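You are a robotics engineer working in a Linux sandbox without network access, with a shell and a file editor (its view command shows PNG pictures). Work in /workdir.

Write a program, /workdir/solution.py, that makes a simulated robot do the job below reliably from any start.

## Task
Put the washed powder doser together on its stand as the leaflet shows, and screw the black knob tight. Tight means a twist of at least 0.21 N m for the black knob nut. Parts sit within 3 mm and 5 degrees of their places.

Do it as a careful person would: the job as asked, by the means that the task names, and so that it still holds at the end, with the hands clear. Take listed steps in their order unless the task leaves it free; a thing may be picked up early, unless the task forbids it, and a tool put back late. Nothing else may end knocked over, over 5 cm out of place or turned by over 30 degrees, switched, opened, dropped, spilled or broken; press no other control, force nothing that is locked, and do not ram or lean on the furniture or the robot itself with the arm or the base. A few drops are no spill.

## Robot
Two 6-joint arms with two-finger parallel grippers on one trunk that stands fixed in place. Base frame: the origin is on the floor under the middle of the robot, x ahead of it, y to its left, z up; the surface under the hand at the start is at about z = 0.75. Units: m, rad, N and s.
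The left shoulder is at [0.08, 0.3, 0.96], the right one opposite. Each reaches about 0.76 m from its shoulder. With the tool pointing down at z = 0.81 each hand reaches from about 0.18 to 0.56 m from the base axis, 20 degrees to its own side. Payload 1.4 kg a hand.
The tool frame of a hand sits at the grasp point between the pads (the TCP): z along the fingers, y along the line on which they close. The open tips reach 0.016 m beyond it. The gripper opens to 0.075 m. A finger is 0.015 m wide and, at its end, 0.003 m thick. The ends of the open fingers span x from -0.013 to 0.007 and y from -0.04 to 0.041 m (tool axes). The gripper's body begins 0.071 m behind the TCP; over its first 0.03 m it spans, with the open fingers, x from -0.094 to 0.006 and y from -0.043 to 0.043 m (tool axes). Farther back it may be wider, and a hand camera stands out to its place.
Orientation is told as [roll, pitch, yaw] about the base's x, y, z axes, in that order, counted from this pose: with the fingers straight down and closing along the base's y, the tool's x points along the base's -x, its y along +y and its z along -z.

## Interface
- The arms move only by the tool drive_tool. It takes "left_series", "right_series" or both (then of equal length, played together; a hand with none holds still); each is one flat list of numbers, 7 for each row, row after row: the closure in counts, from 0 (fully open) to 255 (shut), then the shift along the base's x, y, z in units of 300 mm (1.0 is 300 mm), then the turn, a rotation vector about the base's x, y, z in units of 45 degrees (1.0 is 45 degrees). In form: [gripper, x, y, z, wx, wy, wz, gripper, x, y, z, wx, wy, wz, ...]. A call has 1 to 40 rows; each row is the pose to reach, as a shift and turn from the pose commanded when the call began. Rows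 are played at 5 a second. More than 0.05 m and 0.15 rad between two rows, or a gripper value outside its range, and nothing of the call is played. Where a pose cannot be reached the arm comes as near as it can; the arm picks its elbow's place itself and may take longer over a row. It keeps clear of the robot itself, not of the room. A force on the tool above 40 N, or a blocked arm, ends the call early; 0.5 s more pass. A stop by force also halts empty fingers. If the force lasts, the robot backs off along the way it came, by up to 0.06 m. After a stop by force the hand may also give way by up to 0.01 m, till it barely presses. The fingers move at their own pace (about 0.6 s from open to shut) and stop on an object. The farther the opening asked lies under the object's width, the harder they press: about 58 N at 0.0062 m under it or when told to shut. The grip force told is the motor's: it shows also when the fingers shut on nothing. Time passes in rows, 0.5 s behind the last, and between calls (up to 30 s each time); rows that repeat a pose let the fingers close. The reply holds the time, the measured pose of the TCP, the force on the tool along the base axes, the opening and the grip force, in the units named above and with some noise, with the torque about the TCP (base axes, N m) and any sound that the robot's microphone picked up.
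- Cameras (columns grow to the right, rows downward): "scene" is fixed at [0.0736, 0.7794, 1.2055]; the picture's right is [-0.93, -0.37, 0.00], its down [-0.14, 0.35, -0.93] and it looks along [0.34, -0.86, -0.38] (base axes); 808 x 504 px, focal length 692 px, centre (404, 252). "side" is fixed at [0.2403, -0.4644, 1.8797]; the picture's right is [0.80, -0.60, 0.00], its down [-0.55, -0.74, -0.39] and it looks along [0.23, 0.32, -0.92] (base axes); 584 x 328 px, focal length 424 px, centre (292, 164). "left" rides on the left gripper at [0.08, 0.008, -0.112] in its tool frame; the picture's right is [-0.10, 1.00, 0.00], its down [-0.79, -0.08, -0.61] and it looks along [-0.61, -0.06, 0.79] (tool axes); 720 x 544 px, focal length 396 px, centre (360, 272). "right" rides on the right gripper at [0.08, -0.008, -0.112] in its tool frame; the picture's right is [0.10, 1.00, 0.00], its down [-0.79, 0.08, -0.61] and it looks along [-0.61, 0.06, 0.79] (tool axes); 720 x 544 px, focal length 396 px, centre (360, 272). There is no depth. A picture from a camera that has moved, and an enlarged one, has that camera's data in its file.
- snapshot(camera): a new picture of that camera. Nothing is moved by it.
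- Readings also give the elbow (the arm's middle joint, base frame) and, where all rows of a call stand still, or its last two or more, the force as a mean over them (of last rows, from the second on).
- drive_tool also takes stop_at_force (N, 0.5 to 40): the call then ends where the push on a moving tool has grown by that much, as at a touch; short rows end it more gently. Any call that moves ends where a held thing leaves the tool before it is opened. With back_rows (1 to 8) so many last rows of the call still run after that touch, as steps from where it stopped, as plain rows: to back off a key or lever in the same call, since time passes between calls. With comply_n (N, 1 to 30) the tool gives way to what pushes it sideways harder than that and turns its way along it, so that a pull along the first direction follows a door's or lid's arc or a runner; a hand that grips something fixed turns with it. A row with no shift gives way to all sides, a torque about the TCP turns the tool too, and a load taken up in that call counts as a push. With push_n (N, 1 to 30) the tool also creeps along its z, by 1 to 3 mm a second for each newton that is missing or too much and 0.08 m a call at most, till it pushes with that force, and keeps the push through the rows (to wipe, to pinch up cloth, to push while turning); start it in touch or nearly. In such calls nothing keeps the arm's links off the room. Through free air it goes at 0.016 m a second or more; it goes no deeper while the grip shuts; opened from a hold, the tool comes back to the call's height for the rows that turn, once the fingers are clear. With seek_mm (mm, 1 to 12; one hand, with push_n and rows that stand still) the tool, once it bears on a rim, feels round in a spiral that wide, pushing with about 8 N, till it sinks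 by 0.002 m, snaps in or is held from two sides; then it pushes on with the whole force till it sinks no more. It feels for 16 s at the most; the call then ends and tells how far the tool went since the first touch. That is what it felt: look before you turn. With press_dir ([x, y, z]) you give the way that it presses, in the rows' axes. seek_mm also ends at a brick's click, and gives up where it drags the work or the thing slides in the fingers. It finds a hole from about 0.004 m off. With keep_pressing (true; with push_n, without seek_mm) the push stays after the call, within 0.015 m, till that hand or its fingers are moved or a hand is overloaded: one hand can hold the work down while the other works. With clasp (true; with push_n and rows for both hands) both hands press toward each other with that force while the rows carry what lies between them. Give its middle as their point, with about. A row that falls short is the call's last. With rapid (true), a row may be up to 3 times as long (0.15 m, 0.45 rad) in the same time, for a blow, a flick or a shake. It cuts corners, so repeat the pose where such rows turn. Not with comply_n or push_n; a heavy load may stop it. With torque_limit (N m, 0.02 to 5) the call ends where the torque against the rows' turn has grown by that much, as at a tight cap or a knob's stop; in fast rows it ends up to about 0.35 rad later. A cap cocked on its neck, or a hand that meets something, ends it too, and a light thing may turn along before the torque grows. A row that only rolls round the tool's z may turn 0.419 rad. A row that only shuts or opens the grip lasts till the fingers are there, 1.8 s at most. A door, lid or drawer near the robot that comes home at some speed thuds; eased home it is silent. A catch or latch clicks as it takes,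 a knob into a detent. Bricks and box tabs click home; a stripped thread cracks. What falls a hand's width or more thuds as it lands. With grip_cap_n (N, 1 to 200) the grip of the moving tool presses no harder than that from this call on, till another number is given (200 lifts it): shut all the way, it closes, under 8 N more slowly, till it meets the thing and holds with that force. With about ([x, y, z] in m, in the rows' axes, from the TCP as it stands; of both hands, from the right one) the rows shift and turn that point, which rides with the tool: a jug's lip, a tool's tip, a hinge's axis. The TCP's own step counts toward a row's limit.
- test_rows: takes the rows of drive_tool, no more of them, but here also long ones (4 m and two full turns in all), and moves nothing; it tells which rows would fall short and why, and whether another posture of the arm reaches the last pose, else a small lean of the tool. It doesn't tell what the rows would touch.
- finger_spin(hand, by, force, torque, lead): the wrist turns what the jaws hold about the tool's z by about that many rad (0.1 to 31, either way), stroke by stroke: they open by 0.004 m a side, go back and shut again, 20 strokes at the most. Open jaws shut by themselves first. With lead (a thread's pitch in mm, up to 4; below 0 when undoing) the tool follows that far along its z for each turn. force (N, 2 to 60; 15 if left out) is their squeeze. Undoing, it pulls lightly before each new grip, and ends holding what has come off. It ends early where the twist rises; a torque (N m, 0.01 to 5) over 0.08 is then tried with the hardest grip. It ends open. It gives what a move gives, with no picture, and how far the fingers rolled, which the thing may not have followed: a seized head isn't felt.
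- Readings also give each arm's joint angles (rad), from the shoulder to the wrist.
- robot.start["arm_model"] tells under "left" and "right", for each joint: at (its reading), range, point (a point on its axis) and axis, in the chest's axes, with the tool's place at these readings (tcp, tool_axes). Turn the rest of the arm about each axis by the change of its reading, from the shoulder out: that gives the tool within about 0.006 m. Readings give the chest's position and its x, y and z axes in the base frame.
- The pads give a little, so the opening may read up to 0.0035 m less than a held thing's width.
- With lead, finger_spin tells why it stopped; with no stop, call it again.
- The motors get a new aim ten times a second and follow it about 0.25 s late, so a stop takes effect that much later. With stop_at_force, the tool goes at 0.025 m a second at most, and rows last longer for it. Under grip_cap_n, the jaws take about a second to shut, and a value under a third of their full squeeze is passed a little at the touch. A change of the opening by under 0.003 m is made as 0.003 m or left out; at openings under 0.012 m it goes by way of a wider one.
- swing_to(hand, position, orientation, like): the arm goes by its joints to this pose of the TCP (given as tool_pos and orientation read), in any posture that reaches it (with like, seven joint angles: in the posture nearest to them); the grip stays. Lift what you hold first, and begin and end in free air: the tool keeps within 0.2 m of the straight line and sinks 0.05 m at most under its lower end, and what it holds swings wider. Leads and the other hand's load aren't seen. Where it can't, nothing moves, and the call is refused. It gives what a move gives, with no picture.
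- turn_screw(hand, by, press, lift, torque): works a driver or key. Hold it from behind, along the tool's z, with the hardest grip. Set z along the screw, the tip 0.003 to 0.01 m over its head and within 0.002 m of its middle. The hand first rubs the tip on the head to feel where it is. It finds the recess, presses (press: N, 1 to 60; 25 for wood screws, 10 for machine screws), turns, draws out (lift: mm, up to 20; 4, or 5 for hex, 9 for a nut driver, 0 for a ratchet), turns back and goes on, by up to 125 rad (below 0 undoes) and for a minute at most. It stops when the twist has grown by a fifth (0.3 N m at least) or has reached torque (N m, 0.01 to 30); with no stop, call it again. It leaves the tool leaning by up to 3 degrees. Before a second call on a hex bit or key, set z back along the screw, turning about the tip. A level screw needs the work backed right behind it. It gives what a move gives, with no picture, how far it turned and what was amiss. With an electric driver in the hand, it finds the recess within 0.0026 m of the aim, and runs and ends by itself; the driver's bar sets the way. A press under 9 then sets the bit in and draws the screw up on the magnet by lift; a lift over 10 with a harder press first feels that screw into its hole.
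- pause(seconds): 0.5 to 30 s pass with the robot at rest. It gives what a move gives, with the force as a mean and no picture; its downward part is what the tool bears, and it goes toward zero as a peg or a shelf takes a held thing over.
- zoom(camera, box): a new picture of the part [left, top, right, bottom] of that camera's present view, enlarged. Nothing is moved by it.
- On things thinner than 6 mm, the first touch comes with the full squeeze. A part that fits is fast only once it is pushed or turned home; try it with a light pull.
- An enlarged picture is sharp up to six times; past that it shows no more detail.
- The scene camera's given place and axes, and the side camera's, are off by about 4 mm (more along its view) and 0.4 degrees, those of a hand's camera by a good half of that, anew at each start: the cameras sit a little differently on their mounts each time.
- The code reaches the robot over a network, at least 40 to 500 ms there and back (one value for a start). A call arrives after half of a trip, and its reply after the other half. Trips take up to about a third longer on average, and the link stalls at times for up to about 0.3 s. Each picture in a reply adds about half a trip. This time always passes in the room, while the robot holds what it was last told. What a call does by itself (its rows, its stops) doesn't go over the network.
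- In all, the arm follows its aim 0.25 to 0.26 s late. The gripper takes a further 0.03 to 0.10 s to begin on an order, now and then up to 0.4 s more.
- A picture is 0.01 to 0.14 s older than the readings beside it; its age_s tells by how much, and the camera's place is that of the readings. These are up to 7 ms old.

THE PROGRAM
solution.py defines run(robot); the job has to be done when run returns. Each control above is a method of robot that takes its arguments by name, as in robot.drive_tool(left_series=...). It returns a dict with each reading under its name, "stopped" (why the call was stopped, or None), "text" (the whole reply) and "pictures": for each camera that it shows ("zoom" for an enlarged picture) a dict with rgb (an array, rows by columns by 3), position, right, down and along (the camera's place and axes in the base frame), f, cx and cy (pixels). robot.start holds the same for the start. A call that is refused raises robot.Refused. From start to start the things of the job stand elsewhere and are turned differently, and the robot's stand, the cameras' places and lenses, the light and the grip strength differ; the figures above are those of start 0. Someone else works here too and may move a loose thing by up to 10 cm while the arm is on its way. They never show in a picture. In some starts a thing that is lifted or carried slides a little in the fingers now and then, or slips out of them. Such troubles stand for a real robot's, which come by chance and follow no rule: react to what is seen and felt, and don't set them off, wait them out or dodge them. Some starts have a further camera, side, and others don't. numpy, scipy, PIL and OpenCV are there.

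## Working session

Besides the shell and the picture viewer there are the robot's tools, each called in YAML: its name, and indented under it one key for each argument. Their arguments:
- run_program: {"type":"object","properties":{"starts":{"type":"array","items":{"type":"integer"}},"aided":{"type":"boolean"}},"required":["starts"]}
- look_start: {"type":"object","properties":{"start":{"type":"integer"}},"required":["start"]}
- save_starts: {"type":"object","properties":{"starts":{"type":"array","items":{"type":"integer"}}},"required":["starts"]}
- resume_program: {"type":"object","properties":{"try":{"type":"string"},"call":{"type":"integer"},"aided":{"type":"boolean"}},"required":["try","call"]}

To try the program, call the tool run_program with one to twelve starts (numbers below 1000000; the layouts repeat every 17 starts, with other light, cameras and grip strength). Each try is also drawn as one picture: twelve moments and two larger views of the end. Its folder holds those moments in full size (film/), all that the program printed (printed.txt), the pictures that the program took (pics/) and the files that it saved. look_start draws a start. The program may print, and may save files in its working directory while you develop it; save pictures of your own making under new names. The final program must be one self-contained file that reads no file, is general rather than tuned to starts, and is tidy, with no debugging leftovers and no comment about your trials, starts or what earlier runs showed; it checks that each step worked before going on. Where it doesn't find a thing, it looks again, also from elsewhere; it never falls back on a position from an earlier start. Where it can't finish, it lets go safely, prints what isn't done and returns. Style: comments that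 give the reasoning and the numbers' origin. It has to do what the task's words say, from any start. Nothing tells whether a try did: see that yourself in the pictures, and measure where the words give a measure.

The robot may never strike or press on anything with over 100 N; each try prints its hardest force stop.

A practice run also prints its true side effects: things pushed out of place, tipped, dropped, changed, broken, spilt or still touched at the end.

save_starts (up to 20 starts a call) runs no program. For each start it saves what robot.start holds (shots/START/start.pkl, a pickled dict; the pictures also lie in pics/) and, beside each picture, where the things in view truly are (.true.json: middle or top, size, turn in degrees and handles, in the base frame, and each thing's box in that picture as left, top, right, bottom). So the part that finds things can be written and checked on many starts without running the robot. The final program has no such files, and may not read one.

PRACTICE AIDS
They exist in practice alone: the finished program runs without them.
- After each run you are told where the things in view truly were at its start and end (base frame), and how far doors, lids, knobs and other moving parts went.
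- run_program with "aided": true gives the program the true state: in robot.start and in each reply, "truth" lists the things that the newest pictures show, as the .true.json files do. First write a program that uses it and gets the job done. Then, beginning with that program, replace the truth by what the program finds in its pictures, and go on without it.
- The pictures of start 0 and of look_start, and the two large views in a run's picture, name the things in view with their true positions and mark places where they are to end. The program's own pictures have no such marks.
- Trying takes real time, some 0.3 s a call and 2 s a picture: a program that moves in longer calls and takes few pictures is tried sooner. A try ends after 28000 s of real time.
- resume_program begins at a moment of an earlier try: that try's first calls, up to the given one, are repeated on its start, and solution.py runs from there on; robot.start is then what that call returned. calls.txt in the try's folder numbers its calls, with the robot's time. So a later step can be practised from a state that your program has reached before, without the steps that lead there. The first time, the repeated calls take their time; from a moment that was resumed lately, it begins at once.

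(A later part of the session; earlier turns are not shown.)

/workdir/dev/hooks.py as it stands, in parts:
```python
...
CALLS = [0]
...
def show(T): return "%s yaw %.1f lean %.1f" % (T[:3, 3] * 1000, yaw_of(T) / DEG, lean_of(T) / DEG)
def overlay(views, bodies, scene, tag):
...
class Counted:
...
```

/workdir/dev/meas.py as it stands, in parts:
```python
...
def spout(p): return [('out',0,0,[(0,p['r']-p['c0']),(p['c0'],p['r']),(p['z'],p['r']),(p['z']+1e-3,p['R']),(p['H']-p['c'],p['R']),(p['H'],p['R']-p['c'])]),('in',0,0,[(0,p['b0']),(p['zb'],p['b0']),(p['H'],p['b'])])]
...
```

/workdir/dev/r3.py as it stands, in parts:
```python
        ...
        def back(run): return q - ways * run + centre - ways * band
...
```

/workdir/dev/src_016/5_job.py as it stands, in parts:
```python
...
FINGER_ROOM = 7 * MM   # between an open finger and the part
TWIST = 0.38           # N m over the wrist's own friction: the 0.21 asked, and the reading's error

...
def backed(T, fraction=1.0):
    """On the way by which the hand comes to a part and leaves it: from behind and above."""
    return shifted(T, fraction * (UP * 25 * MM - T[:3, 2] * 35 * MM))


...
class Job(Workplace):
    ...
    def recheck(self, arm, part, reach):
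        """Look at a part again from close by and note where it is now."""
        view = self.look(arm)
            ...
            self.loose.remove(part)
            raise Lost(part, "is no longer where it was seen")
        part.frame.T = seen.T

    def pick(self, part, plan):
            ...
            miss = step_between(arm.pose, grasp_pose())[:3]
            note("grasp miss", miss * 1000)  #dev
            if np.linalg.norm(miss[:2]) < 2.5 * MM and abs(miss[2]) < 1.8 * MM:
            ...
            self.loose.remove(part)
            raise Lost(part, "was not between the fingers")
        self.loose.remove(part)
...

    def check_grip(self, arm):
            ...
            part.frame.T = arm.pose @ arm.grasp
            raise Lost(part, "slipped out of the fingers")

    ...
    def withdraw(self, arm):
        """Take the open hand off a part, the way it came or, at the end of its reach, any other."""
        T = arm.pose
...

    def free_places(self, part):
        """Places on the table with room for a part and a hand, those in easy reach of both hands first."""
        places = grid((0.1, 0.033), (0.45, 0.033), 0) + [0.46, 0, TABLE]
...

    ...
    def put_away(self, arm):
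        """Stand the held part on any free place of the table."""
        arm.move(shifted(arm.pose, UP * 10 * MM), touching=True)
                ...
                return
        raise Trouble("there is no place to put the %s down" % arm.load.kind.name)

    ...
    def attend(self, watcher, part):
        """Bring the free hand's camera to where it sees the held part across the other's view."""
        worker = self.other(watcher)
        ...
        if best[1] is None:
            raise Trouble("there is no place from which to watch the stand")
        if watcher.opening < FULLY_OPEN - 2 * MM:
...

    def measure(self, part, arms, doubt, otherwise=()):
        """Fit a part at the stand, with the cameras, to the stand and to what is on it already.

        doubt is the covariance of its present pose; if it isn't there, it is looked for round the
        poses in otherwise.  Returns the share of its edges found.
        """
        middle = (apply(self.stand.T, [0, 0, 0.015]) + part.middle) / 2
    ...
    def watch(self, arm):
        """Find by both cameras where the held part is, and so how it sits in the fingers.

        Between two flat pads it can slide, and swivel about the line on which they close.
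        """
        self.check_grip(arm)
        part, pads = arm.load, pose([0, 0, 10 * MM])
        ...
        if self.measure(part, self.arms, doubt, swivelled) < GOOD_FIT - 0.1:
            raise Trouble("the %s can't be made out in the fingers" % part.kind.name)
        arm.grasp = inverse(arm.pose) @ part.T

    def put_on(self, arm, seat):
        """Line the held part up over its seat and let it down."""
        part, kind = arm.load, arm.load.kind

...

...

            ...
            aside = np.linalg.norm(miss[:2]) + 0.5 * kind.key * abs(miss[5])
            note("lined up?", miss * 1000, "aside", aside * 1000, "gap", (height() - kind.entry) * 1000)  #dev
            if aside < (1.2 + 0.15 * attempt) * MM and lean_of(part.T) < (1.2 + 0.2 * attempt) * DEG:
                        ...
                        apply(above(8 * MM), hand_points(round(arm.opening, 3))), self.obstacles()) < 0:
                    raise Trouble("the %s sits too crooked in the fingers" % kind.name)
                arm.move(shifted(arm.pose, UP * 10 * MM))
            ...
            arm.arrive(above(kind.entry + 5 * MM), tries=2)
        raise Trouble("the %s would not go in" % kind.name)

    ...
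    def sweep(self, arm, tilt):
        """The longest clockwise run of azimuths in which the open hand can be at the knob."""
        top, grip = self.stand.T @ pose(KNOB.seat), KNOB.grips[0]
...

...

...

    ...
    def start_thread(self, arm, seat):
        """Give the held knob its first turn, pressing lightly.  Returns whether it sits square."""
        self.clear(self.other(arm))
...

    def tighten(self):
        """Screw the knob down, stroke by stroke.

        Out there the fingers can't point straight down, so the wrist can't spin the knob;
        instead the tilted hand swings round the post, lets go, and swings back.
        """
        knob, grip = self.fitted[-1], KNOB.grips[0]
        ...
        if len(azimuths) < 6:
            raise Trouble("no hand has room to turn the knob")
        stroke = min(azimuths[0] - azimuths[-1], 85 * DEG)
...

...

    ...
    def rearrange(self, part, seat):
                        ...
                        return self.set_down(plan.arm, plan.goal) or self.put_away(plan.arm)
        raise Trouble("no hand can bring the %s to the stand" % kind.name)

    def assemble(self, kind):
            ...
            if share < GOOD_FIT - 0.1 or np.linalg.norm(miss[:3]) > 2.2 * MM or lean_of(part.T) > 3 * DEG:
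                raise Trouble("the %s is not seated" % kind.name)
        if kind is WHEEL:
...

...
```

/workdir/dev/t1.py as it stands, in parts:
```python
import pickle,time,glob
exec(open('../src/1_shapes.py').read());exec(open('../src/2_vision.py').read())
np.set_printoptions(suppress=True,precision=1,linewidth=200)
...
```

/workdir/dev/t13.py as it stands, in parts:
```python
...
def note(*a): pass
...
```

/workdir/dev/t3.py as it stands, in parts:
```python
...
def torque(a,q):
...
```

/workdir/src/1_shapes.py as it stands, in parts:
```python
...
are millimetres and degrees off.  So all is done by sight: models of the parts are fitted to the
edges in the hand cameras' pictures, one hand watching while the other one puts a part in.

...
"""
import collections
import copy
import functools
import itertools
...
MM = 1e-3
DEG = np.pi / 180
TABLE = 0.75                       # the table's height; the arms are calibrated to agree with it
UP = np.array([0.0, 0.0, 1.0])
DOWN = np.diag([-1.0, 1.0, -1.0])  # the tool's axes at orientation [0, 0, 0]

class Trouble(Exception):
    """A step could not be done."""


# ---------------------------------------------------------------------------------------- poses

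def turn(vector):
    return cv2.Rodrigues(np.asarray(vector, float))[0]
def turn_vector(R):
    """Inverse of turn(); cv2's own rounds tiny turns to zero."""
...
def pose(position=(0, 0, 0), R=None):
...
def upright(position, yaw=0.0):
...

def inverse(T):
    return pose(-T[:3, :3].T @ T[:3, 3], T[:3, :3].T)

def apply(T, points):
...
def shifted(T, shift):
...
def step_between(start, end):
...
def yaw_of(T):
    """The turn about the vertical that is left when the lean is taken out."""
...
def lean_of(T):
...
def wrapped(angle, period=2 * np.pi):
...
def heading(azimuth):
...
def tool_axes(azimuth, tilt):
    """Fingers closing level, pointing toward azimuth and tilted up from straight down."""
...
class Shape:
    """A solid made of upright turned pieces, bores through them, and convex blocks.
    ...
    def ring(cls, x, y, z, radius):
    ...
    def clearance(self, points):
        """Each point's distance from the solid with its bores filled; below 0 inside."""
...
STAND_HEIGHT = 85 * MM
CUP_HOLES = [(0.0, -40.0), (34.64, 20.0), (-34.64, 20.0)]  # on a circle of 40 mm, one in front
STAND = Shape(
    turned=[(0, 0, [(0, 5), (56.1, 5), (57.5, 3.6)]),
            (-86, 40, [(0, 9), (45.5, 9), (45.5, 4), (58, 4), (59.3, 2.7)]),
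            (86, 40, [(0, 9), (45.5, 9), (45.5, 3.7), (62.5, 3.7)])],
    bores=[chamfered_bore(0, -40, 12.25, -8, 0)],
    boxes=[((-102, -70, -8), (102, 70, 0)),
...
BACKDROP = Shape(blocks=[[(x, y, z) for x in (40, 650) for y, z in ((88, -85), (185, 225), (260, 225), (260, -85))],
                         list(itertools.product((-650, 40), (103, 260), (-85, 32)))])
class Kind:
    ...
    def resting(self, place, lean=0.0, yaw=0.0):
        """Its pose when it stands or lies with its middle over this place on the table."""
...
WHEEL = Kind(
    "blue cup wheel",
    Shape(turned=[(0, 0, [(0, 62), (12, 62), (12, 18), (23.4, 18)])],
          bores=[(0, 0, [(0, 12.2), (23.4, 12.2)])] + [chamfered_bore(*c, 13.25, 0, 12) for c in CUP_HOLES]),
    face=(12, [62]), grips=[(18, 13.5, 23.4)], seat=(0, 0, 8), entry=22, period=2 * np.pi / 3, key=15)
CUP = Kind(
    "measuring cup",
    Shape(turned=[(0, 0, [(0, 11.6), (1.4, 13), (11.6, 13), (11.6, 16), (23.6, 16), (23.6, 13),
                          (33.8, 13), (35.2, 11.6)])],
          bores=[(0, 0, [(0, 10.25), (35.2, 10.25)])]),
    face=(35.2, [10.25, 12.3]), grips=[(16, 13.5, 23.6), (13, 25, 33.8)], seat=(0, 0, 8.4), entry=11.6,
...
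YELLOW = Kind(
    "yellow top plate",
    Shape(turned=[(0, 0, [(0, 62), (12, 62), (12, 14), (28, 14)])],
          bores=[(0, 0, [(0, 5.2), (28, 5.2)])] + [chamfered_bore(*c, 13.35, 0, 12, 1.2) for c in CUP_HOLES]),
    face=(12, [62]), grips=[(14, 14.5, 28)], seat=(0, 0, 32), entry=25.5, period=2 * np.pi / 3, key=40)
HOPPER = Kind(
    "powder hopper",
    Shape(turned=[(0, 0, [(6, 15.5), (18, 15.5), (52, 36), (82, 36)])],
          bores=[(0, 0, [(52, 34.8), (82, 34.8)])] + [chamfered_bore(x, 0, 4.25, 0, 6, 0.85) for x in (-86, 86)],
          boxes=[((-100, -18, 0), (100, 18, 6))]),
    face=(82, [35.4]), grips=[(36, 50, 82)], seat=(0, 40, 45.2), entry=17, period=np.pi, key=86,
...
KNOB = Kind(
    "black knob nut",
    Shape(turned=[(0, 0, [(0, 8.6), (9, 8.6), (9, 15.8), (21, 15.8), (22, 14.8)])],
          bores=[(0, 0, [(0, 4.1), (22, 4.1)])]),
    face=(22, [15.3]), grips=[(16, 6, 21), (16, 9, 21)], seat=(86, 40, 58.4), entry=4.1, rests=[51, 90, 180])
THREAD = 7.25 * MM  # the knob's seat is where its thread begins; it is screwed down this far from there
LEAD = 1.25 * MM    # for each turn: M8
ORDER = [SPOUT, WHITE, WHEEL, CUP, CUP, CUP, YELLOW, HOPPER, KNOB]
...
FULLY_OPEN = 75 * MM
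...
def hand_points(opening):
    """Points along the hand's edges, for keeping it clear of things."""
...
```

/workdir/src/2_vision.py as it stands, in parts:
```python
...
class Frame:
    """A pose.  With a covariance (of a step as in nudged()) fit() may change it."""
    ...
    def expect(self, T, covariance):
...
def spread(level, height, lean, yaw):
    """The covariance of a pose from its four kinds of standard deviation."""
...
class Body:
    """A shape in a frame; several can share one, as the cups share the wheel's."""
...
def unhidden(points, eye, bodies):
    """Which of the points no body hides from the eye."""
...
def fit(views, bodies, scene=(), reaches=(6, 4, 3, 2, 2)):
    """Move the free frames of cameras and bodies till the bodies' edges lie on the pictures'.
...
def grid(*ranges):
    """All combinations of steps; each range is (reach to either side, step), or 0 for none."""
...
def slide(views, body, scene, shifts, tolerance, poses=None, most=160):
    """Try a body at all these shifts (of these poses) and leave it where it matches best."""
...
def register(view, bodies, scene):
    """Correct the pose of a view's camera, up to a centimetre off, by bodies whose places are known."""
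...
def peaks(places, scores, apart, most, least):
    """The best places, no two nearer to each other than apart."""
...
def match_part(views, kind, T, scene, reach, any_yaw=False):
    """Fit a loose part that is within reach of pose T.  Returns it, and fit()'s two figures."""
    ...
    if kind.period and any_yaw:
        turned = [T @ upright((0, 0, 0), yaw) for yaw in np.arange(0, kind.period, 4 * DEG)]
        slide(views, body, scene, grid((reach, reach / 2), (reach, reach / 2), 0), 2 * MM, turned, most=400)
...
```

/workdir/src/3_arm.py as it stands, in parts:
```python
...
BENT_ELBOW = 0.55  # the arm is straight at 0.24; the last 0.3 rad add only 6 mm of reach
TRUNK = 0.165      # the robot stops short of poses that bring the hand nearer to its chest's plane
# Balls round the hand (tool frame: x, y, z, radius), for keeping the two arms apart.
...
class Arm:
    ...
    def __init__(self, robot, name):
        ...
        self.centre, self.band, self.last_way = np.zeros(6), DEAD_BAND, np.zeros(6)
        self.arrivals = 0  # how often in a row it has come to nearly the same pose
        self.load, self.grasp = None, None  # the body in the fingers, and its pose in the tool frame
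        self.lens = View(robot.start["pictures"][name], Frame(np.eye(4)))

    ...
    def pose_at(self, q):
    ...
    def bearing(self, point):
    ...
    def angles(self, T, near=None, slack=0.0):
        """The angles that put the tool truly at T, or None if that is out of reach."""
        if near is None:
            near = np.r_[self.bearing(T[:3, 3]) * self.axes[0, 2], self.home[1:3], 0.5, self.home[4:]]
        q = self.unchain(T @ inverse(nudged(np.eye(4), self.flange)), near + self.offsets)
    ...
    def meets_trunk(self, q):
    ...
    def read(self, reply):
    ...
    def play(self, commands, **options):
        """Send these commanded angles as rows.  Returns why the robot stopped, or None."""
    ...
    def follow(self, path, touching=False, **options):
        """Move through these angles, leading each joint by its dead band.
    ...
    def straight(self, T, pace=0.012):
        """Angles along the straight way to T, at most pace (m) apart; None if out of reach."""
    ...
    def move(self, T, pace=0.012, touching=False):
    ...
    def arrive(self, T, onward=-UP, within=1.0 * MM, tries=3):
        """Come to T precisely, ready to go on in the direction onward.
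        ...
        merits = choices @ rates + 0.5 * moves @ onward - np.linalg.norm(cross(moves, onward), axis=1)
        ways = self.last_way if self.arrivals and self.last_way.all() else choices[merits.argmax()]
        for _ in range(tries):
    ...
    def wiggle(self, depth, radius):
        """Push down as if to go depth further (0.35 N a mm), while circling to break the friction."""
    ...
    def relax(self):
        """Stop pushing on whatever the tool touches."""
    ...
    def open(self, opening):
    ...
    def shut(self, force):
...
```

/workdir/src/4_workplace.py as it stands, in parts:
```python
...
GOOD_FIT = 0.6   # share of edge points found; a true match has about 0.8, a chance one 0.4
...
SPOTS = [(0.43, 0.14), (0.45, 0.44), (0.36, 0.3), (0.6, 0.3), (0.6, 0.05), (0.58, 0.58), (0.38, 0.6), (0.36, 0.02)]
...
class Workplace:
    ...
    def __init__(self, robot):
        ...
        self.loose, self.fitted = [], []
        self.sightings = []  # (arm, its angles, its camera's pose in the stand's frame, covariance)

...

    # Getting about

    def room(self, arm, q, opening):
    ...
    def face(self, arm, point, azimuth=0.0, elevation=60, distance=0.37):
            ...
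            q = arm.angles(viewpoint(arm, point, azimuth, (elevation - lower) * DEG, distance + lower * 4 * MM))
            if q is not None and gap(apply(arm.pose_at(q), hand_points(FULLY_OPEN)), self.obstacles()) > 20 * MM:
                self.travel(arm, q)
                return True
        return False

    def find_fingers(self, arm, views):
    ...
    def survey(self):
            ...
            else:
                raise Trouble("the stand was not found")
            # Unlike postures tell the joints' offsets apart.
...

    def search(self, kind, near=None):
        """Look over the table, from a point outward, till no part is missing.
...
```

```bash
cd /workdir && rm src/5_job.py && cat > src/5_handling.py <<'E'
# ------------------------------------------------------------------------------------- handling

GRIP_FORCE = 30       # N; mild enough for the thin hopper; the solid parts get half as much again
FINGER_ROOM = 7 * MM  # between an open finger and the part
PAD_GIVE = 1.5 * MM   # the opening reads this much under a held part's width

# How to move a part: by which arm and grip, the tool's pose in the part's frame, and its pose to be.
Plan = collections.namedtuple("Plan", "cost arm grip hold goal")


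def holding(grip, tilt):
    """The tool's pose, in a part's frame, that grips it across one of its rounds."""
    R = tool_axes(0, tilt)
    if abs(tilt) > 70 * DEG:  # from its side or from below: the pads' ends just past the round's middle
        return pose(UP * grip[1:].mean() - R @ [0, 0, 11 * MM], R)
    way = np.clip(tilt / (15 * DEG), -1, 1)  # from above: the fingers' lowest corners astride its axis
    return pose([-way * MM, 0, grip[1]] - R @ [(1 + 6 * way) * MM, 0, 16 * MM], R)


def backed(T, fraction=1.0):
    """On the way by which the hand comes to a part and leaves it: from behind and above."""
    return shifted(T, fraction * (UP * 25 * MM - T[:3, 2] * 35 * MM))


def opening_for(width):
    return round(min(FULLY_OPEN, width + 2 * FINGER_ROOM), 3)


class Handler(Workplace):
    """Takes parts up and puts them down."""

    def __init__(self, robot):
        super().__init__(robot)
        self.tried = []  # the tool's poses in this step's earlier tries; the next try is to differ

    # Planning

    def lift(self, kind, T):
        """How far a part at this pose has to go up before it can be carried sideways."""
        if T[2, 3] < TABLE + STAND_HEIGHT / 2:
            return 35 * MM
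        return max(20 * MM, self.stand.T[2, 3] + kind.seat[2] + kind.entry + 24 * MM - T[2, 3])

    def effort(self, arm, T, opening, lift, obstacles):
        """How awkward it is to hold a part with the tool at T and to lift it; infinite if it can't be done."""
        if T[2, 2] > -0.35 or abs(T[2, 1]) > 0.5:  # the fingers point down and close about level
            return np.inf
        twisted = np.linalg.norm(turn_vector(T[:3, :3] @ tool_axes(arm.bearing(T[:3, 3]), 30 * DEG).T))
        if twisted > 115 * DEG:
            return np.inf
        q, leeway = None, 1.0
        for at in (shifted(T, UP * lift), T, backed(T)):
            q = arm.angles(at, q)
            if q is None:
                return np.inf
            leeway = min(leeway, arm.leeway(q))
        # The fingertips come close to what lies under them by design, so they are let off 6 mm.
        points = hand_points(opening)
        clear = min(gap(apply(at, points) + np.outer(points[:, 2] > 0, UP * 6 * MM), obstacles)
                    for at in (T, backed(T, 0.5), backed(T)))
        if clear < 3 * MM or arm.meets_trunk(q) or arm.meets_trunk(arm.angles(T, q)):
            return np.inf
        failures = sum(np.linalg.norm(step_between(T, old) * [1, 1, 1, 0.1, 0.1, 0.1]) < 0.025 for old in self.tried)
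        return (max(0, 12 * MM - clear) / (4 * MM)) ** 2 + (max(0, 0.35 - leeway) / 0.2) ** 2 \
            + 1.2 * twisted + 3 * abs(T[2, 1]) + 0.5 * failures

    def plans(self, part, start, goals):
        """For each goal that allows it, the best way to take a part there from the pose start.

        The grasp is the same at both ends, but for a turn about the part's axis that makes no
        difference to the part.  Far from the shoulder the tool has to be tilted, so it is tilted
        at the other end too; a toppled part is stood up by a change of tilt.
        """
        kind, obstacles = part.kind, self.obstacles(but=part)
        azimuths = np.arange(0, 360, 6 if kind.period else 10) * DEG
        spins = np.array([spin(azimuth) for azimuth in azimuths])
        turned = azimuths - azimuths[:, None]
        barred = np.where(np.abs(wrapped(turned, kind.period)) < DEG, 0, np.inf) if kind.period else 0

        def efforts(T, arm, grip, tilt):
            opening, lift = opening_for(2 * grip[0]), self.lift(kind, T)
            costs = np.array([self.effort(arm, tool, opening, lift, obstacles)
                              for tool in T @ spins @ holding(grip, tilt)])
            if kind is KNOB and T[2, 3] > TABLE + STAND_HEIGHT:  # from the right, which leaves room for its first turn
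                costs += 2.5 * np.abs(wrapped(yaw_of(T) + azimuths - arm.bearing(T[:3, 3]) - 60 * DEG))
            return costs

        taking = {}
        for goal in goals:
            found = []
            for key, (arm, grip, tilt) in enumerate(itertools.product(
                    self.arms, kind.grips, np.arange(-175, 181, 5) * DEG)):
                if key in taking and np.isinf(taking[key]).all():
                    continue
                putting = efforts(goal, arm, grip, tilt)
                if np.isinf(putting).all():
                    continue
                if key not in taking:
                    taking[key] = efforts(start, arm, grip, tilt)
                costs = taking[key][:, None] + putting + barred
                take, put = np.unravel_index(costs.argmin(), costs.shape)
                if np.isfinite(costs[take, put]):
                    found.append(Plan(costs[take, put], arm, grip, spins[take] @ holding(grip, tilt),
                                      goal @ spin(turned[take, put])))
            if found:
                yield min(found, key=lambda plan: plan.cost)

    def free_places(self, part):
        """Places on the table with room for a part and a hand, those in easy reach of both hands first."""
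        places = grid((0.1, 0.033), (0.45, 0.033), 0) + [0.43, 0, TABLE]
        radius = max(np.linalg.norm(part.shape.points[:, :2], axis=1).max(), part.shape.height / 2)
        disc = np.vstack([Shape.ring(0, 0, 10 * MM, r)[0][::20] for r in (radius / 2, radius)])
        return [place for place in places[np.argsort(np.linalg.norm(places - [0.43, 0, TABLE], axis=1))]
                if gap(place + disc, self.obstacles(but=part), table=False) > 22 * MM
                and STAND.clearance(apply(inverse(self.stand.T), place + disc + UP * 70 * MM)).min() > 22 * MM]

    # Taking up

    def recheck(self, arm, part, reach):
        """Look at a part again from close by and note where it is now."""
        view = self.look(arm)
        scene = [body for body in self.scene() if body is not part]
        seen, share, count = match_part([view], part.kind, part.T, scene, reach)
        note("recheck", part.kind.name, show(seen.T), "was", show(part.T), share, count)  #dev
        overlay([view], [seen], scene, "recheck")  #dev
        if share < GOOD_FIT:
            self.withdraw(arm)
            raise self.lose(part, "is no longer where it was seen")
        part.frame.T = seen.T

    def pick(self, part, plan):
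        arm, width = plan.arm, 2 * plan.grip[0]
        note("PLAN", part.kind.name, plan.cost, arm.name, plan.grip * 1000, "tilt", np.arccos(-plan.hold[2, 2]) / DEG, "from", show(part.T), "to", show(plan.goal))  #dev

        def target(back=0.0):
            return backed(part.T @ plan.hold, back)

        self.tried += [target(), plan.goal @ plan.hold]
        arm.open(opening_for(width))
        self.travel(arm, arm.angles(target(1), slack=0.045))
        self.recheck(arm, part, 12 * MM)
        onward = target()[:3, 3] - target(1)[:3, 3]
        onward /= np.linalg.norm(onward)
        aside = max(0.8 * MM, (arm.opening - width) / 4)  # the hopper leaves 1.5 mm a side
        for _ in range(4):
            arm.arrive(target(0.6), onward, within=aside, tries=1)
            self.recheck(arm, part, 5 * MM)
            if abs(step_between(arm.pose, target(0.6))[:3] @ arm.pose[:3, 1]) < aside:
                break
        arm.move(target(), touching=True)
        for retries in (2, 1, 0):
            self.recheck(arm, part, 5 * MM)
            miss = step_between(arm.pose, target())[:3]
            note("grasp miss", miss * 1000)  #dev
            if np.linalg.norm(miss[:2]) < 2.5 * MM and abs(miss[2]) < 1.8 * MM or not retries:
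                break
            arm.arrive(target(), onward, tries=1)
        if np.linalg.norm(miss) > 5 * MM:
            self.withdraw(arm)
            raise Trouble("the %s hand can't get round the %s" % (arm.name, part.kind.name))
        self.grasp(arm, part, width, GRIP_FORCE * (1 if part.kind in (HOPPER, KNOB) else 1.5))
        self.loose.remove(part)
        arm.load, arm.grasp, arm.width = part, inverse(arm.pose) @ part.T, arm.opening
        arm.grasp[1, 3] -= apply(arm.grasp, UP * plan.grip[1:].mean())[1]  # the fingers have centred it
        self.take_up(arm)

    def grasp(self, arm, part, width, force):
        arm.shut(force)
        if abs(arm.opening + PAD_GIVE - width) > 3.5 * MM:
            arm.open(opening_for(width))
            self.withdraw(arm)
            raise self.lose(part, "was not between the fingers")

    def take_up(self, arm):
        """Lift the held part straight up, clear of what it stood on or in."""
        for share in (1, 0.8, 0.6):
            path = arm.straight(shifted(arm.pose, UP * share * self.lift(arm.load.kind, arm.pose @ arm.grasp)))
            if path:
                arm.follow(path)
                break
        self.check_grip(arm)

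    def check_grip(self, arm):
        """Raise Trouble if the part has left the fingers.  They may also just have got a narrower round."""
        if arm.opening < arm.width - 3 * MM:
            arm.play([arm.command] * 3)  # till they have shut
        if arm.opening < 12 * MM:
            part = arm.load
            part.frame.T = arm.pose @ arm.grasp
            arm.open(opening_for(arm.width))
            self.withdraw(arm)
            raise self.lose(part, "slipped out of the fingers")
        arm.width = arm.opening

    # Putting down

    def let_go(self, arm):
        arm.relax()
        arm.open(opening_for(arm.opening + PAD_GIVE))
        self.withdraw(arm)

    def withdraw(self, arm):
        """Take the open hand off a part, the way it came or, at the end of its reach, any other."""
        T = arm.pose
        for away in (backed(T), shifted(T, UP * 35 * MM), shifted(T, -T[:3, 2] * 40 * MM), backed(T, 0.5)):
            path = arm.straight(away, pace=0.008)
            if path:
                return arm.follow(path)

    def set_down(self, arm, goal):
        """Put the held part on the table in this pose."""
        part, T = arm.load, goal @ inverse(arm.grasp)
        self.travel(arm, arm.angles(shifted(T, UP * 30 * MM), slack=0.045))
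        self.check_grip(arm)
        arm.move(shifted(T, -UP * 6 * MM), pace=0.006, touching=True)  # the table's height is good to 5 mm
        self.let_go(arm)
        part.frame.T = goal
        self.loose.append(part)

    def put_away(self, arm):
        """Stand the held part on any free place of the table."""
        self.take_up(arm)
        for place in self.free_places(arm.load):
            goals = [arm.load.kind.resting(place, yaw=yaw) for yaw in np.arange(0, 360, 15) * DEG]
            costs = [self.effort(arm, goal @ inverse(arm.grasp), opening_for(arm.width), 30 * MM, self.obstacles())
                     for goal in goals]
            if min(costs) < np.inf:
                return self.set_down(arm, goals[np.argmin(costs)])
        raise Impasse("there is no place to put the %s down" % arm.load.kind.name)

    def detour(self, part, seat):
        """A plan that brings a part, which can't go to its seat in one grasp, a step nearer to that.

        That is to stand it where it can go on from; or else to lay it where it can be stood up.
        """
        kind, places = part.kind, self.free_places(part)
        places = [places[k] for k in peaks(np.array(places), -np.arange(len(places)) / 1e3, 0.08, 12, -1)]

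        def standing(where):
            return [kind.resting(place, 0, yaw) for place in where for yaw in np.arange(0, kind.period or DEG, 30 * DEG)]

        for plan in self.plans(part, part.T, standing(places)):
            if lean_of(part.T) > 45 * DEG or any(self.plans(part, plan.goal, [seat.T])):
                return plan
        lying = [kind.resting(place, lean, yaw) for lean in kind.rests[:1] for place in places
                 for yaw in np.arange(0, 360, 45) * DEG]
        for plan in self.plans(part, part.T, lying):
            if any(self.plans(part, plan.goal, standing([np.r_[apply(plan.goal, kind.shape.middle)[:2], TABLE]]))):
                return plan
        raise Impasse("no hand can bring the %s to the stand" % kind.name)
E
cat > src/6_job.py <<'E'
# ------------------------------------------------------------------------------------------ job

TWIST = 0.38  # N m over the wrist's own friction: the 0.21 asked, and the reading's error
MOST_TRIES = 14  # for one step; standing a toppled part up takes up to five


def misfit(part, seat):
    """How far sideways a part is from fitting on what holds it at its seat."""
    turned = wrapped(yaw_of(part.T) - yaw_of(seat.T), part.kind.period) if part.kind.period else 0
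    return np.linalg.norm((part.T - seat.T)[:2, 3]) + 0.5 * part.kind.key * abs(turned)


def sits(part, seat):
    """Whether a part is within the task's 3 mm and 5 degrees of its seat, with a margin for the cameras."""
    miss, turned = (part.T - seat.T)[:3, 3], wrapped(yaw_of(part.T) - yaw_of(seat.T), part.kind.period or 1e-9)
    if part.kind is KNOB and miss[2] < 0:  # it may be some way down its thread
        miss[2] = min(0, miss[2] + THREAD)
    return np.linalg.norm(miss) < 2.2 * MM and lean_of(part.T) < 3 * DEG and abs(turned) < 3.5 * DEG


class Job(Handler):

    def __init__(self, robot):
        super().__init__(robot)
        self.tight = False

    # Watching a part at the stand

    def attend(self, watcher, part):
        """Bring the free hand's camera to where it sees the held part across the other's view."""
        worker = self.other(watcher)
        part.frame.T = worker.pose @ worker.grasp
        points, hiders = apply(part.T, part.shape.points[::3]), self.scene() + self.hands()
        hiders.pop(len(self.scene()) + self.arms.index(watcher))
        point, best = part.T[:3, 3] - UP * 0.015, (0, None)
        for turned, elevation, distance in itertools.product((-45, -30, -15, 0, 15), (22, 32), (0.28, 0.34, 0.42)):
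            azimuth = watcher.bearing(point) + watcher.side * turned * DEG
            T = viewpoint(watcher, point, azimuth, elevation * DEG, distance)
            q = watcher.angles(T)
            if q is not None and self.room(watcher, q, FULLY_OPEN) > 25 * MM:
                across = abs(heading(azimuth) @ worker.pose[:3, 1])
                merit = unhidden(points, apply(T, watcher.mount[:3, 3]), hiders).mean() * (0.3 + across) \
                    * (1 + elevation / 100 - distance) * (1.1 if np.abs(q - watcher.q).max() < 0.25 else 1)
                best = max(best, (merit, q), key=lambda choice: choice[0])
        if best[1] is None:
            raise Trouble("there is no place from which to watch the stand")
        if watcher.opening < FULLY_OPEN - 2 * MM:
            watcher.open(FULLY_OPEN)
        self.travel(watcher, best[1])

    def measure(self, part, arms, doubt, otherwise=()):
        """Fit a part at the stand, with the cameras, to the stand and to what is on it already.

        doubt is the covariance of its present pose; if it isn't there, it is looked for round the
        poses in otherwise.  Returns the share of its edges found.
        """
        middle = (apply(self.stand.T, [0, 0, 0.015]) + part.middle) / 2
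        views = [self.look(arm) if arm.load else self.look(arm, middle, 0.27) for arm in arms]
        built, scene = [body for body in self.built() if body is not part], self.scene() + [part]
        for view in views:
            register(view, built, scene)
        for wheel in built:
            if wheel.kind is WHEEL:  # nothing keeps it from turning
                wheel.frame.expect(wheel.T, spread(1e-6, 1e-6, 1e-6, 1 * DEG))
        expected = part.T  #dev

        def settle():
            slide(views, part, scene, grid(*[(2 * sd, MM) for sd in np.sqrt(np.diag(doubt))[:3]]), 0.7 * MM)
            part.frame.expect(part.T, doubt)
            return fit(views, [part, *built], scene, reaches=(5, 4, 3, 2, 2, 2))

        shares = settle()
        if shares[part][0] < GOOD_FIT + 0.1 and otherwise:
            first, found = shares, part.T
            slide(views, part, scene, grid(*[(14 * MM, 2 * MM)] * 3), 1.5 * MM, otherwise)
            shares = settle()
            note("wide", first[part][0], shares[part][0], show(part.T))  #dev
            if shares[part][0] < first[part][0]:
                shares, part.frame.T = first, found
        for body in [part, *built]:
            body.frame.covariance = None
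        note("measure", part.kind.name, show(inverse(self.stand.T) @ part.T), "sd", np.sqrt(np.diag(part.frame.posterior)) * 1000,  #dev
             "moved", step_between(expected, part.T) * 1000, [(round(float(s), 2), int(n)) for s, n in shares.values()], [step_between(v.frame.prior, v.frame.T) * 1000 for v in views])  #dev
        overlay(views, [part, *built], scene, "measure")  #dev
        for view in views:
            if shares[self.stand][0] > GOOD_FIT and not view.arm.touching:  # a push bends the arm
                self.sight(view)
        return shares[part][0]

    def watch(self, arm):
        """Find by both cameras where the held part is, and so how it sits in the fingers.

        Between two flat pads it can slide, swivel about the line on which they close, and roll
        about its own axis.
        """
        self.check_grip(arm)
        part, pads = arm.load, pose([0, 0, 10 * MM])
        part.frame.T = arm.pose @ arm.grasp
        rolls = np.arange(-12, 13, 4) * DEG if part.kind.period else [0]
        swivelled = [arm.pose @ pads @ pose(R=turn([0, angle, 0])) @ inverse(pads) @ arm.grasp @ spin(roll)
                     for angle in np.arange(-35, 36, 5) * DEG for roll in rolls]
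        doubt = spread(3 * MM, 3 * MM, 3 * DEG, 3 * DEG if part.kind.period else 1e-4)
        if self.measure(part, self.arms, doubt, swivelled) < GOOD_FIT - 0.1:
            raise Trouble("the %s can't be made out in the fingers" % part.kind.name)
        arm.grasp = inverse(arm.pose) @ part.T

    # Putting a part on

    def put_on(self, arm, seat):
        """Line the held part up over its seat and let it down."""
        part, kind = arm.load, arm.load.kind

        def above(height):
            return shifted(seat.T, UP * (kind.entry + height)) @ inverse(arm.grasp)

        self.travel(arm, arm.angles(above(22 * MM), slack=0.03))
        self.check_grip(arm)
        self.attend(self.other(arm), part)
        arm.arrive(above(8 * MM), within=2 * MM, tries=2)
        for attempt in range(12):
            self.watch(arm)
            note("lined up?", step_between(part.T, seat.T) * 1000, "aside", misfit(part, seat) * 1000)  #dev
            # The chamfers take up about 1.5 mm; the longer it takes, the more is left to the wiggle.
            if misfit(part, seat) < (1.2 + 0.12 * attempt) * MM and lean_of(part.T) < (1.2 + 0.15 * attempt) * DEG:
                if self.lower(arm, seat) and (kind is not KNOB or self.start_thread(arm, seat)):
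                    return
                arm.move(shifted(arm.pose, UP * max((above(8 * MM) - arm.pose)[2, 3], 0)))
                self.watch(arm)
            if misfit(part, seat) > 6 * MM or lean_of(part.T) > 4 * DEG:  # it has shifted in the fingers
                if any(arm.angles(above(up), arm.q, slack=0.03) is None for up in (-kind.entry, 15 * MM)) or gap(
                        apply(above(8 * MM - kind.entry), hand_points(round(arm.opening, 3))), self.obstacles()) < 0:
                    raise Trouble("the %s sits too crooked in the fingers" % kind.name)
                arm.move(shifted(arm.pose, UP * 10 * MM))
                arm.move(above(15 * MM))
            arm.arrive(above(5 * MM), tries=2)
        raise Trouble("the %s would not go in" % kind.name)

    def lower(self, arm, seat):
        """Let the held part down onto its seat.  Returns whether it is seen to have got there.

        On a rim a hard push would only swivel it in the fingers.  Once it is seen to have entered,
        it may take 8 N to overcome the friction of the fit.
        """
        part, kind = arm.load, arm.load.kind
        # The fingertips may land on the stand before the part does; it slides the rest.
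        floor = max(0, 2 * MM - gap(apply(seat.T @ inverse(arm.grasp), hand_points(round(arm.opening, 3))), self.built()))

        def height():
            return (arm.pose @ arm.grasp - seat.T)[2, 3]

        def slides(wanted):
            arm.move(shifted(arm.pose, UP * (wanted - height())), pace=0.005, touching=True)
            self.check_grip(arm)
            stalled_at = height()
            note("lowered", wanted * 1000, height() * 1000, "floor", floor * 1000)  #dev
            if stalled_at > max(wanted + 2.5 * MM, floor + 1.5 * MM):
                arm.wiggle(7 * MM, 4 * MM)
                self.check_grip(arm)
                note("wiggled", 7, stalled_at * 1000, height() * 1000)  #dev
            return wanted > 0 and height() < max(wanted + 2.5 * MM, stalled_at - 3 * MM)

        for push in (0, 14 * MM, 24 * MM, 24 * MM, 24 * MM):
            if push:
                arm.wiggle(push, 4 * MM)
                note("wiggled", push * 1000, height() * 1000)  #dev
            if push or slides(kind.entry - 5.5 * MM):
                while slides(height() - 12 * MM if height() > 17 * MM else -3 * MM):
                    pass
            self.watch(arm)
            lean = lean_of(part.T)
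            note("entered?", height() * 1000, misfit(part, seat) * 1000, lean / DEG)  #dev
            if height() + kind.key * lean > kind.entry - MM or misfit(part, seat) > 2 * MM or lean > 4 * DEG:
                return False
            if height() < floor + 1.5 * MM:
                return True
        return False

    def swing(self, arm, axis, T, angle, touching):
        """Carry the tool from the pose T counterclockwise round the vertical through a point."""
        path = [arm.q]
        for turned in np.linspace(0, angle, 2 + int(abs(angle) / 0.13))[1:]:
            path.append(arm.angles(upright(axis, turned) @ pose(-axis) @ T, path[-1], slack=0.045))
            if path[-1] is None:
                raise Trouble("the %s hand can't turn so far" % arm.name)
        arm.follow(path[1:], touching)

    def true_up(self, arm):
        """Turn the wheel, by itself or by the top plate, till one of its holes is right over the spout."""
        for _ in range(3):
            error = wrapped(yaw_of(self.stand.T) - yaw_of(arm.load.T), WHEEL.period)
            note("true up", error / DEG)  #dev
            if abs(error) < 2 * DEG:
                return
            self.swing(arm, self.stand.T[:3, 3], arm.pose, error, touching=True)
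            self.watch(arm)

    # The knob

    def sweep(self, arm, tilt):
        """The longest clockwise run of azimuths in which the open hand can be at the knob."""
        top, grip = apply(self.stand.T, KNOB.seat), KNOB.grips[0]
        obstacles = [body for body in self.obstacles() if body.kind is not KNOB]
        points = hand_points(opening_for(2 * grip[0]))

        def possible(azimuth):
            high, low = (upright(top + UP * up, azimuth) @ holding(grip, tilt) for up in (5 * MM, -THREAD))
            return arm.angles(high, slack=-0.08) is not None \
                and gap(apply(low, points) + np.outer(points[:, 2] > 0, UP * 4 * MM), obstacles) > 7 * MM

        azimuths = arm.bearing(top) + np.arange(80, -81, -4) * DEG
        return max((list(run) for ok, run in itertools.groupby(azimuths, possible) if ok), key=len, default=[])

    def start_thread(self, arm, seat):
        """Give the held knob its first turn, pressing lightly.  Returns whether it sits square."""
        self.clear(self.other(arm))
        T = arm.pose
        azimuth, tilt = np.arctan2(T[1, 2], T[0, 2]), np.arccos(-T[2, 2])
        angle = min([azimuth, *self.sweep(arm, tilt)]) - azimuth
        self.swing(arm, seat.T[:3, 3], shifted(T, -UP * 3 * MM), angle, touching=True)
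        self.check_grip(arm)
        knob = Body(KNOB.shape, Frame(seat.T), kind=KNOB)
        share = self.measure(knob, [arm], spread(0.7 * MM, 3 * MM, 2 * DEG, 1e-4))
        if share > GOOD_FIT and knob.T[2, 3] < seat.T[2, 3] + 1.5 * MM and lean_of(knob.T) < 3 * DEG:
            return True
        self.swing(arm, seat.T[:3, 3], arm.pose, -angle, touching=True)  # in case the thread has caught
        arm.move(shifted(T, UP * 15 * MM))
        self.attend(self.other(arm), arm.load)
        return False

    def tighten(self):
        """Screw the knob down, stroke by stroke.

        Out there the fingers can't point straight down, so the wrist can't spin the knob;
        instead the tilted hand swings round the post, lets go, and swings back.
        """
        knob, grip = self.fitted[-1], KNOB.grips[0]
        post, opening = apply(self.stand.T, KNOB.seat - UP * THREAD), opening_for(2 * grip[0])
        arm, tilt, azimuths = max(((arm, tilt, self.sweep(arm, tilt)) for arm in self.arms
                                   for tilt in np.arange(40, 66, 5) * DEG), key=lambda way: min(len(way[2]), 26))
        if len(azimuths) < 6:
            raise Impasse("no hand has room to turn the knob")
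        stroke = min(azimuths[0] - azimuths[-1], 85 * DEG)
        first = (azimuths[0] + azimuths[-1] + stroke) / 2
        advance, left, frictions = LEAD * stroke / (2 * np.pi), knob.T[2, 3] - post[2], []
        note("TIGHTEN", arm.name, tilt / DEG, first / DEG, stroke / DEG)  #dev

        def at(turned, lower=0.0):
            return upright(post + UP * (max(left, 0) - lower), first - turned) @ holding(grip, tilt)

        self.clear(self.other(arm))
        arm.open(opening)
        self.travel(arm, arm.angles(backed(at(stroke / 2), 0.7), slack=0.045))
        arm.move(at(stroke / 2))
        self.swing(arm, post, at(stroke / 2), stroke / 2, touching=False)
        for count in range(int(2 * THREAD / advance)):
            knob.frame.T = upright(post + UP * left)
            if count % 5 == 0 or left < 3 * advance:
                if self.measure(knob, [arm], spread(0.2 * MM, 2 * MM, 0.5 * DEG, 1e-4)) > GOOD_FIT:
                    note("LEFT", left * 1000, (knob.T[2, 3] - post[2]) * 1000)  #dev
                    left = knob.T[2, 3] - post[2]
            # While the knob runs free the grip is light, so that it would slip before it strips.
            # Then the twist is read every 8 degrees, in which it grows by about 0.15 N m.
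            free = left > advance + 0.25 * MM
            self.grasp(arm, knob, 2 * grip[0], GRIP_FORCE * (1 if free else 1.5))
            steps = np.linspace(0, stroke, 2 if free else 2 + int(stroke / (8 * DEG)))
            for before, after in zip(steps, steps[1:]):
                self.swing(arm, post, at(before, 1.5 * MM), before - after, touching=True)
                if left < 1.5 * MM and arm.torque[2] - np.median(frictions or [0.05]) > TWIST:
                    note("TIGHT", arm.torque[2], np.median(frictions))  #dev
                    self.tight = True
                    return self.let_go(arm)
                if free:
                    frictions.append(arm.torque[2])
            left = max(left - advance, 0)
            arm.open(opening)
            self.swing(arm, post, at(stroke), stroke, touching=False)
        self.withdraw(arm)
        raise Impasse("the knob turns without coming tight")

    # The whole job

    def accept(self, part, seat):
        """Count a part as fitted.  The wheel's turn is its own; the others' poses are their seats'."""
        if part.kind is WHEEL:
            seat = Body(WHEEL.shape, Frame(upright(seat.T[:3, 3], yaw_of(part.T))), kind=WHEEL)
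        self.fitted.append(seat)
        self.tried = []
        self.calibrate()

    def assemble(self, kind):
        """Put one part in its place and see that it is there, or at least bring it a step nearer."""
        parts, seats = [part for part in self.loose if part.kind is kind], self.seats(kind)
        for part, seat in itertools.product(parts, seats):
            if sits(part, seat):  # it has dropped into place
                self.loose.remove(part)
                return self.accept(part, seat)
        # One that has come to lie on the stand is in the way of the others.
        parts, seat = [part for part in parts if part.T[2, 3] > TABLE + STAND_HEIGHT / 2] or parts, seats[0]
        options = [(plan, part) for part in parts for plan in self.plans(part, part.T, [seat.T])]
        if not options:
            plan = self.detour(parts[0], seat)
            self.pick(parts[0], plan)
            return self.set_down(plan.arm, plan.goal)
        plan, part = min(options, key=lambda option: option[0].cost)
        seat.offset = inverse(seat.frame.T) @ plan.goal
        self.pick(part, plan)
        self.put_on(plan.arm, seat)
        if kind in (WHEEL, YELLOW):
            self.true_up(plan.arm)
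        self.let_go(plan.arm)
        if kind is not KNOB:  # that is looked at again and again while it is screwed down
            share = self.measure(part, self.arms, spread(2.5 * MM, 3 * MM, 2 * DEG, 3 * DEG if kind.period else 1e-4))
            note("SEATED", kind.name, step_between(seat.T, part.T) * 1000, share)  #dev
            if share < GOOD_FIT - 0.1 or not sits(part, seat):
                raise self.lose(part, "is not seated")
        self.accept(part, seat)

    def go_on(self):
        """Do the next thing that the state of the job calls for."""
        for arm in self.arms:
            if arm.load:  # it wouldn't go on; it is taken afresh
                return self.put_away(arm)
        if len(self.fitted) == len(ORDER):
            return self.tighten()
        kind = ORDER[len(self.fitted)]
        if self.lost or not any(part.kind is kind for part in self.loose):
            self.search(kind)
        self.assemble(kind)

    def work(self):
        tries, why = collections.Counter(), "it was moved about to no avail"
        while not self.tight:
            step = len(self.fitted)
            tries[step] += 1
            if tries[step] > MOST_TRIES:
                raise Impasse(why)
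            try:
                self.go_on()
            except Trouble as trouble:
                why = str(trouble)
                note("TROUBLE", trouble)  #dev
            if len(self.fitted) > step: save(self, str(len(self.fitted)))  #dev

    def leave(self):
        """Put down what is still held and take both hands out of the way."""
        for arm in self.arms:
            if arm.load:
                with contextlib.suppress(Trouble, Impasse):
                    self.put_away(arm)
        for arm in self.arms:
            if self.stand and not arm.load:
                self.clear(arm)


def run(robot):
    job = Job(robot)
    try:
        job.survey()
        job.search(ORDER[0])
        job.work()
    except (Trouble, Impasse, robot.Refused) as reason:
        undone = ["put on the " + kind.name for kind in ORDER[len(job.fitted):]] + ["tighten the knob"]
        print("Stopped: %s. Not done: %s." % (reason, ", ".join(undone)))
    with contextlib.suppress(robot.Refused):
        job.leave()
E
python3 - <<'E'
def sub(f, a, b, n=1):
    s=open(f).read(); assert s.count(a)>=1, (f,a); assert n==0 or s.count(a)==n, (f,a,s.count(a)); open(f,'w').write(s.replace(a,b))
f='src/1_shapes.py'
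sub(f,'import collections\n','import collections\nimport contextlib\n')
sub(f,'''class Trouble(Exception):
    """A step could not be done."""
''','''class Trouble(Exception):
    """A try has failed; the next one may do better."""


class Impasse(Exception):
    """The job can't be finished."""
''')
sub(f,'''def inverse(T):''','''def spin(yaw):
    return upright((0, 0, 0), yaw)


def inverse(T):''')
sub(f,"rests=[51, 90, 180]","rests=[90, 51, 180]")
f='src/2_vision.py'
sub(f,"T @ upright((0, 0, 0), yaw)","T @ spin(yaw)")
f='src/3_arm.py'
sub(f,'''        self.load, self.grasp = None, None  # the body in the fingers, and its pose in the tool frame
''','''        self.touching = False  # whether its last move was made to end against something
        # The body in the fingers, its pose in the tool frame, and the opening on it.
        self.load, self.grasp, self.width = None, None, None
''')
sub(f,'''        self.arrivals = 0
        if not (touching''','''        self.arrivals, self.touching = 0, touching
        if not (touching''')
sub(f,'''        ways = self.last_way if self.arrivals''','''        self.touching = False
        ways = self.last_way if self.arrivals''')
sub(f,'''        if near is None:
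            near =''','''        if np.linalg.norm(apply(T, WRIST) - self.pivots[1]) > LONGEST:
            return None
        if near is None:
            near =''')
sub(f,'''TRUNK = 0.165 ''','''WRIST = np.array([-44, 0, -165]) * MM  # where the last two joints' axes meet, in the tool frame
LONGEST = 0.6      # the wrist can't be farther than this from the shoulder
TRUNK = 0.165 ''')
f='src/4_workplace.py'
sub(f,'''        self.sightings = []  #''','''        self.lost = None  # a part that has gone astray, in its last known pose
        self.sightings = []  #''')
sub(f,'''    # Getting about
''','''    def seats(self, kind):
        """Parts of this kind as they are yet to end up.  Cups and top plate go with the wheel."""
        wheel = next((body for body in self.fitted if body.kind is WHEEL), None)
        if kind is CUP:  # from the rear to the front, so that no cup is in the hand's way
            seats = [Body(kind.shape, wheel.frame, pose(np.r_[hole, 0] * MM + kind.seat - WHEEL.seat), kind)
                     for hole in CUP_HOLES]
            seats = [seat for seat in seats if all(np.linalg.norm(seat.middle - b.middle) > 0.02 for b in self.fitted)]
            return sorted(seats, key=lambda seat: -np.linalg.norm(seat.middle - self.arms[1].pivots[0]))
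        if kind is YELLOW:
            return [Body(kind.shape, wheel.frame, pose(kind.seat - WHEEL.seat), kind)]
        return [Body(kind.shape, Frame(self.stand.T @ pose(kind.seat)), kind=kind)]

    def lose(self, part, what):
        """Note that a part isn't where it was thought to be.  Returns the Trouble to raise."""
        self.loose, self.fitted = ([body for body in bodies if body is not part] for bodies in (self.loose, self.fitted))
        self.lost = part
        return Trouble("the %s %s" % (part.kind.name, what))

    # Getting about
''')
sub(f,'''                raise Trouble("the stand was not found")''','''                raise Impasse("the stand was not found")''')
s=open(f).read(); s=s[:s.index("    def search(self, kind, near=None):")]
s+='''    def search(self, kind):
        """Look over the table, from where a part was lost outward, till no part is missing.

        Only a part of this kind has to be found; the others are wanted so as to keep clear of them.
        """
        lost, stand = self.lost, self.stand.T[:3, 3]
        spots = [np.array([x, side * y, TABLE]) for x, y in SPOTS[2:] + SPOTS[:2] for side in (-1, 1)]
        if lost:
            spots = sorted([*spots, np.r_[lost.middle[:2], TABLE], stand], key=lambda spot: np.linalg.norm(
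                (spot - lost.middle)[:2]) - (0.11 if spot is stand and lost.middle[2] > stand[2] - 0.02 else 0))
        views = []
        for spot in spots:
            arm = self.arms[int(spot[1] < 0)]
            if not self.missing():
                break
            if spot is stand:
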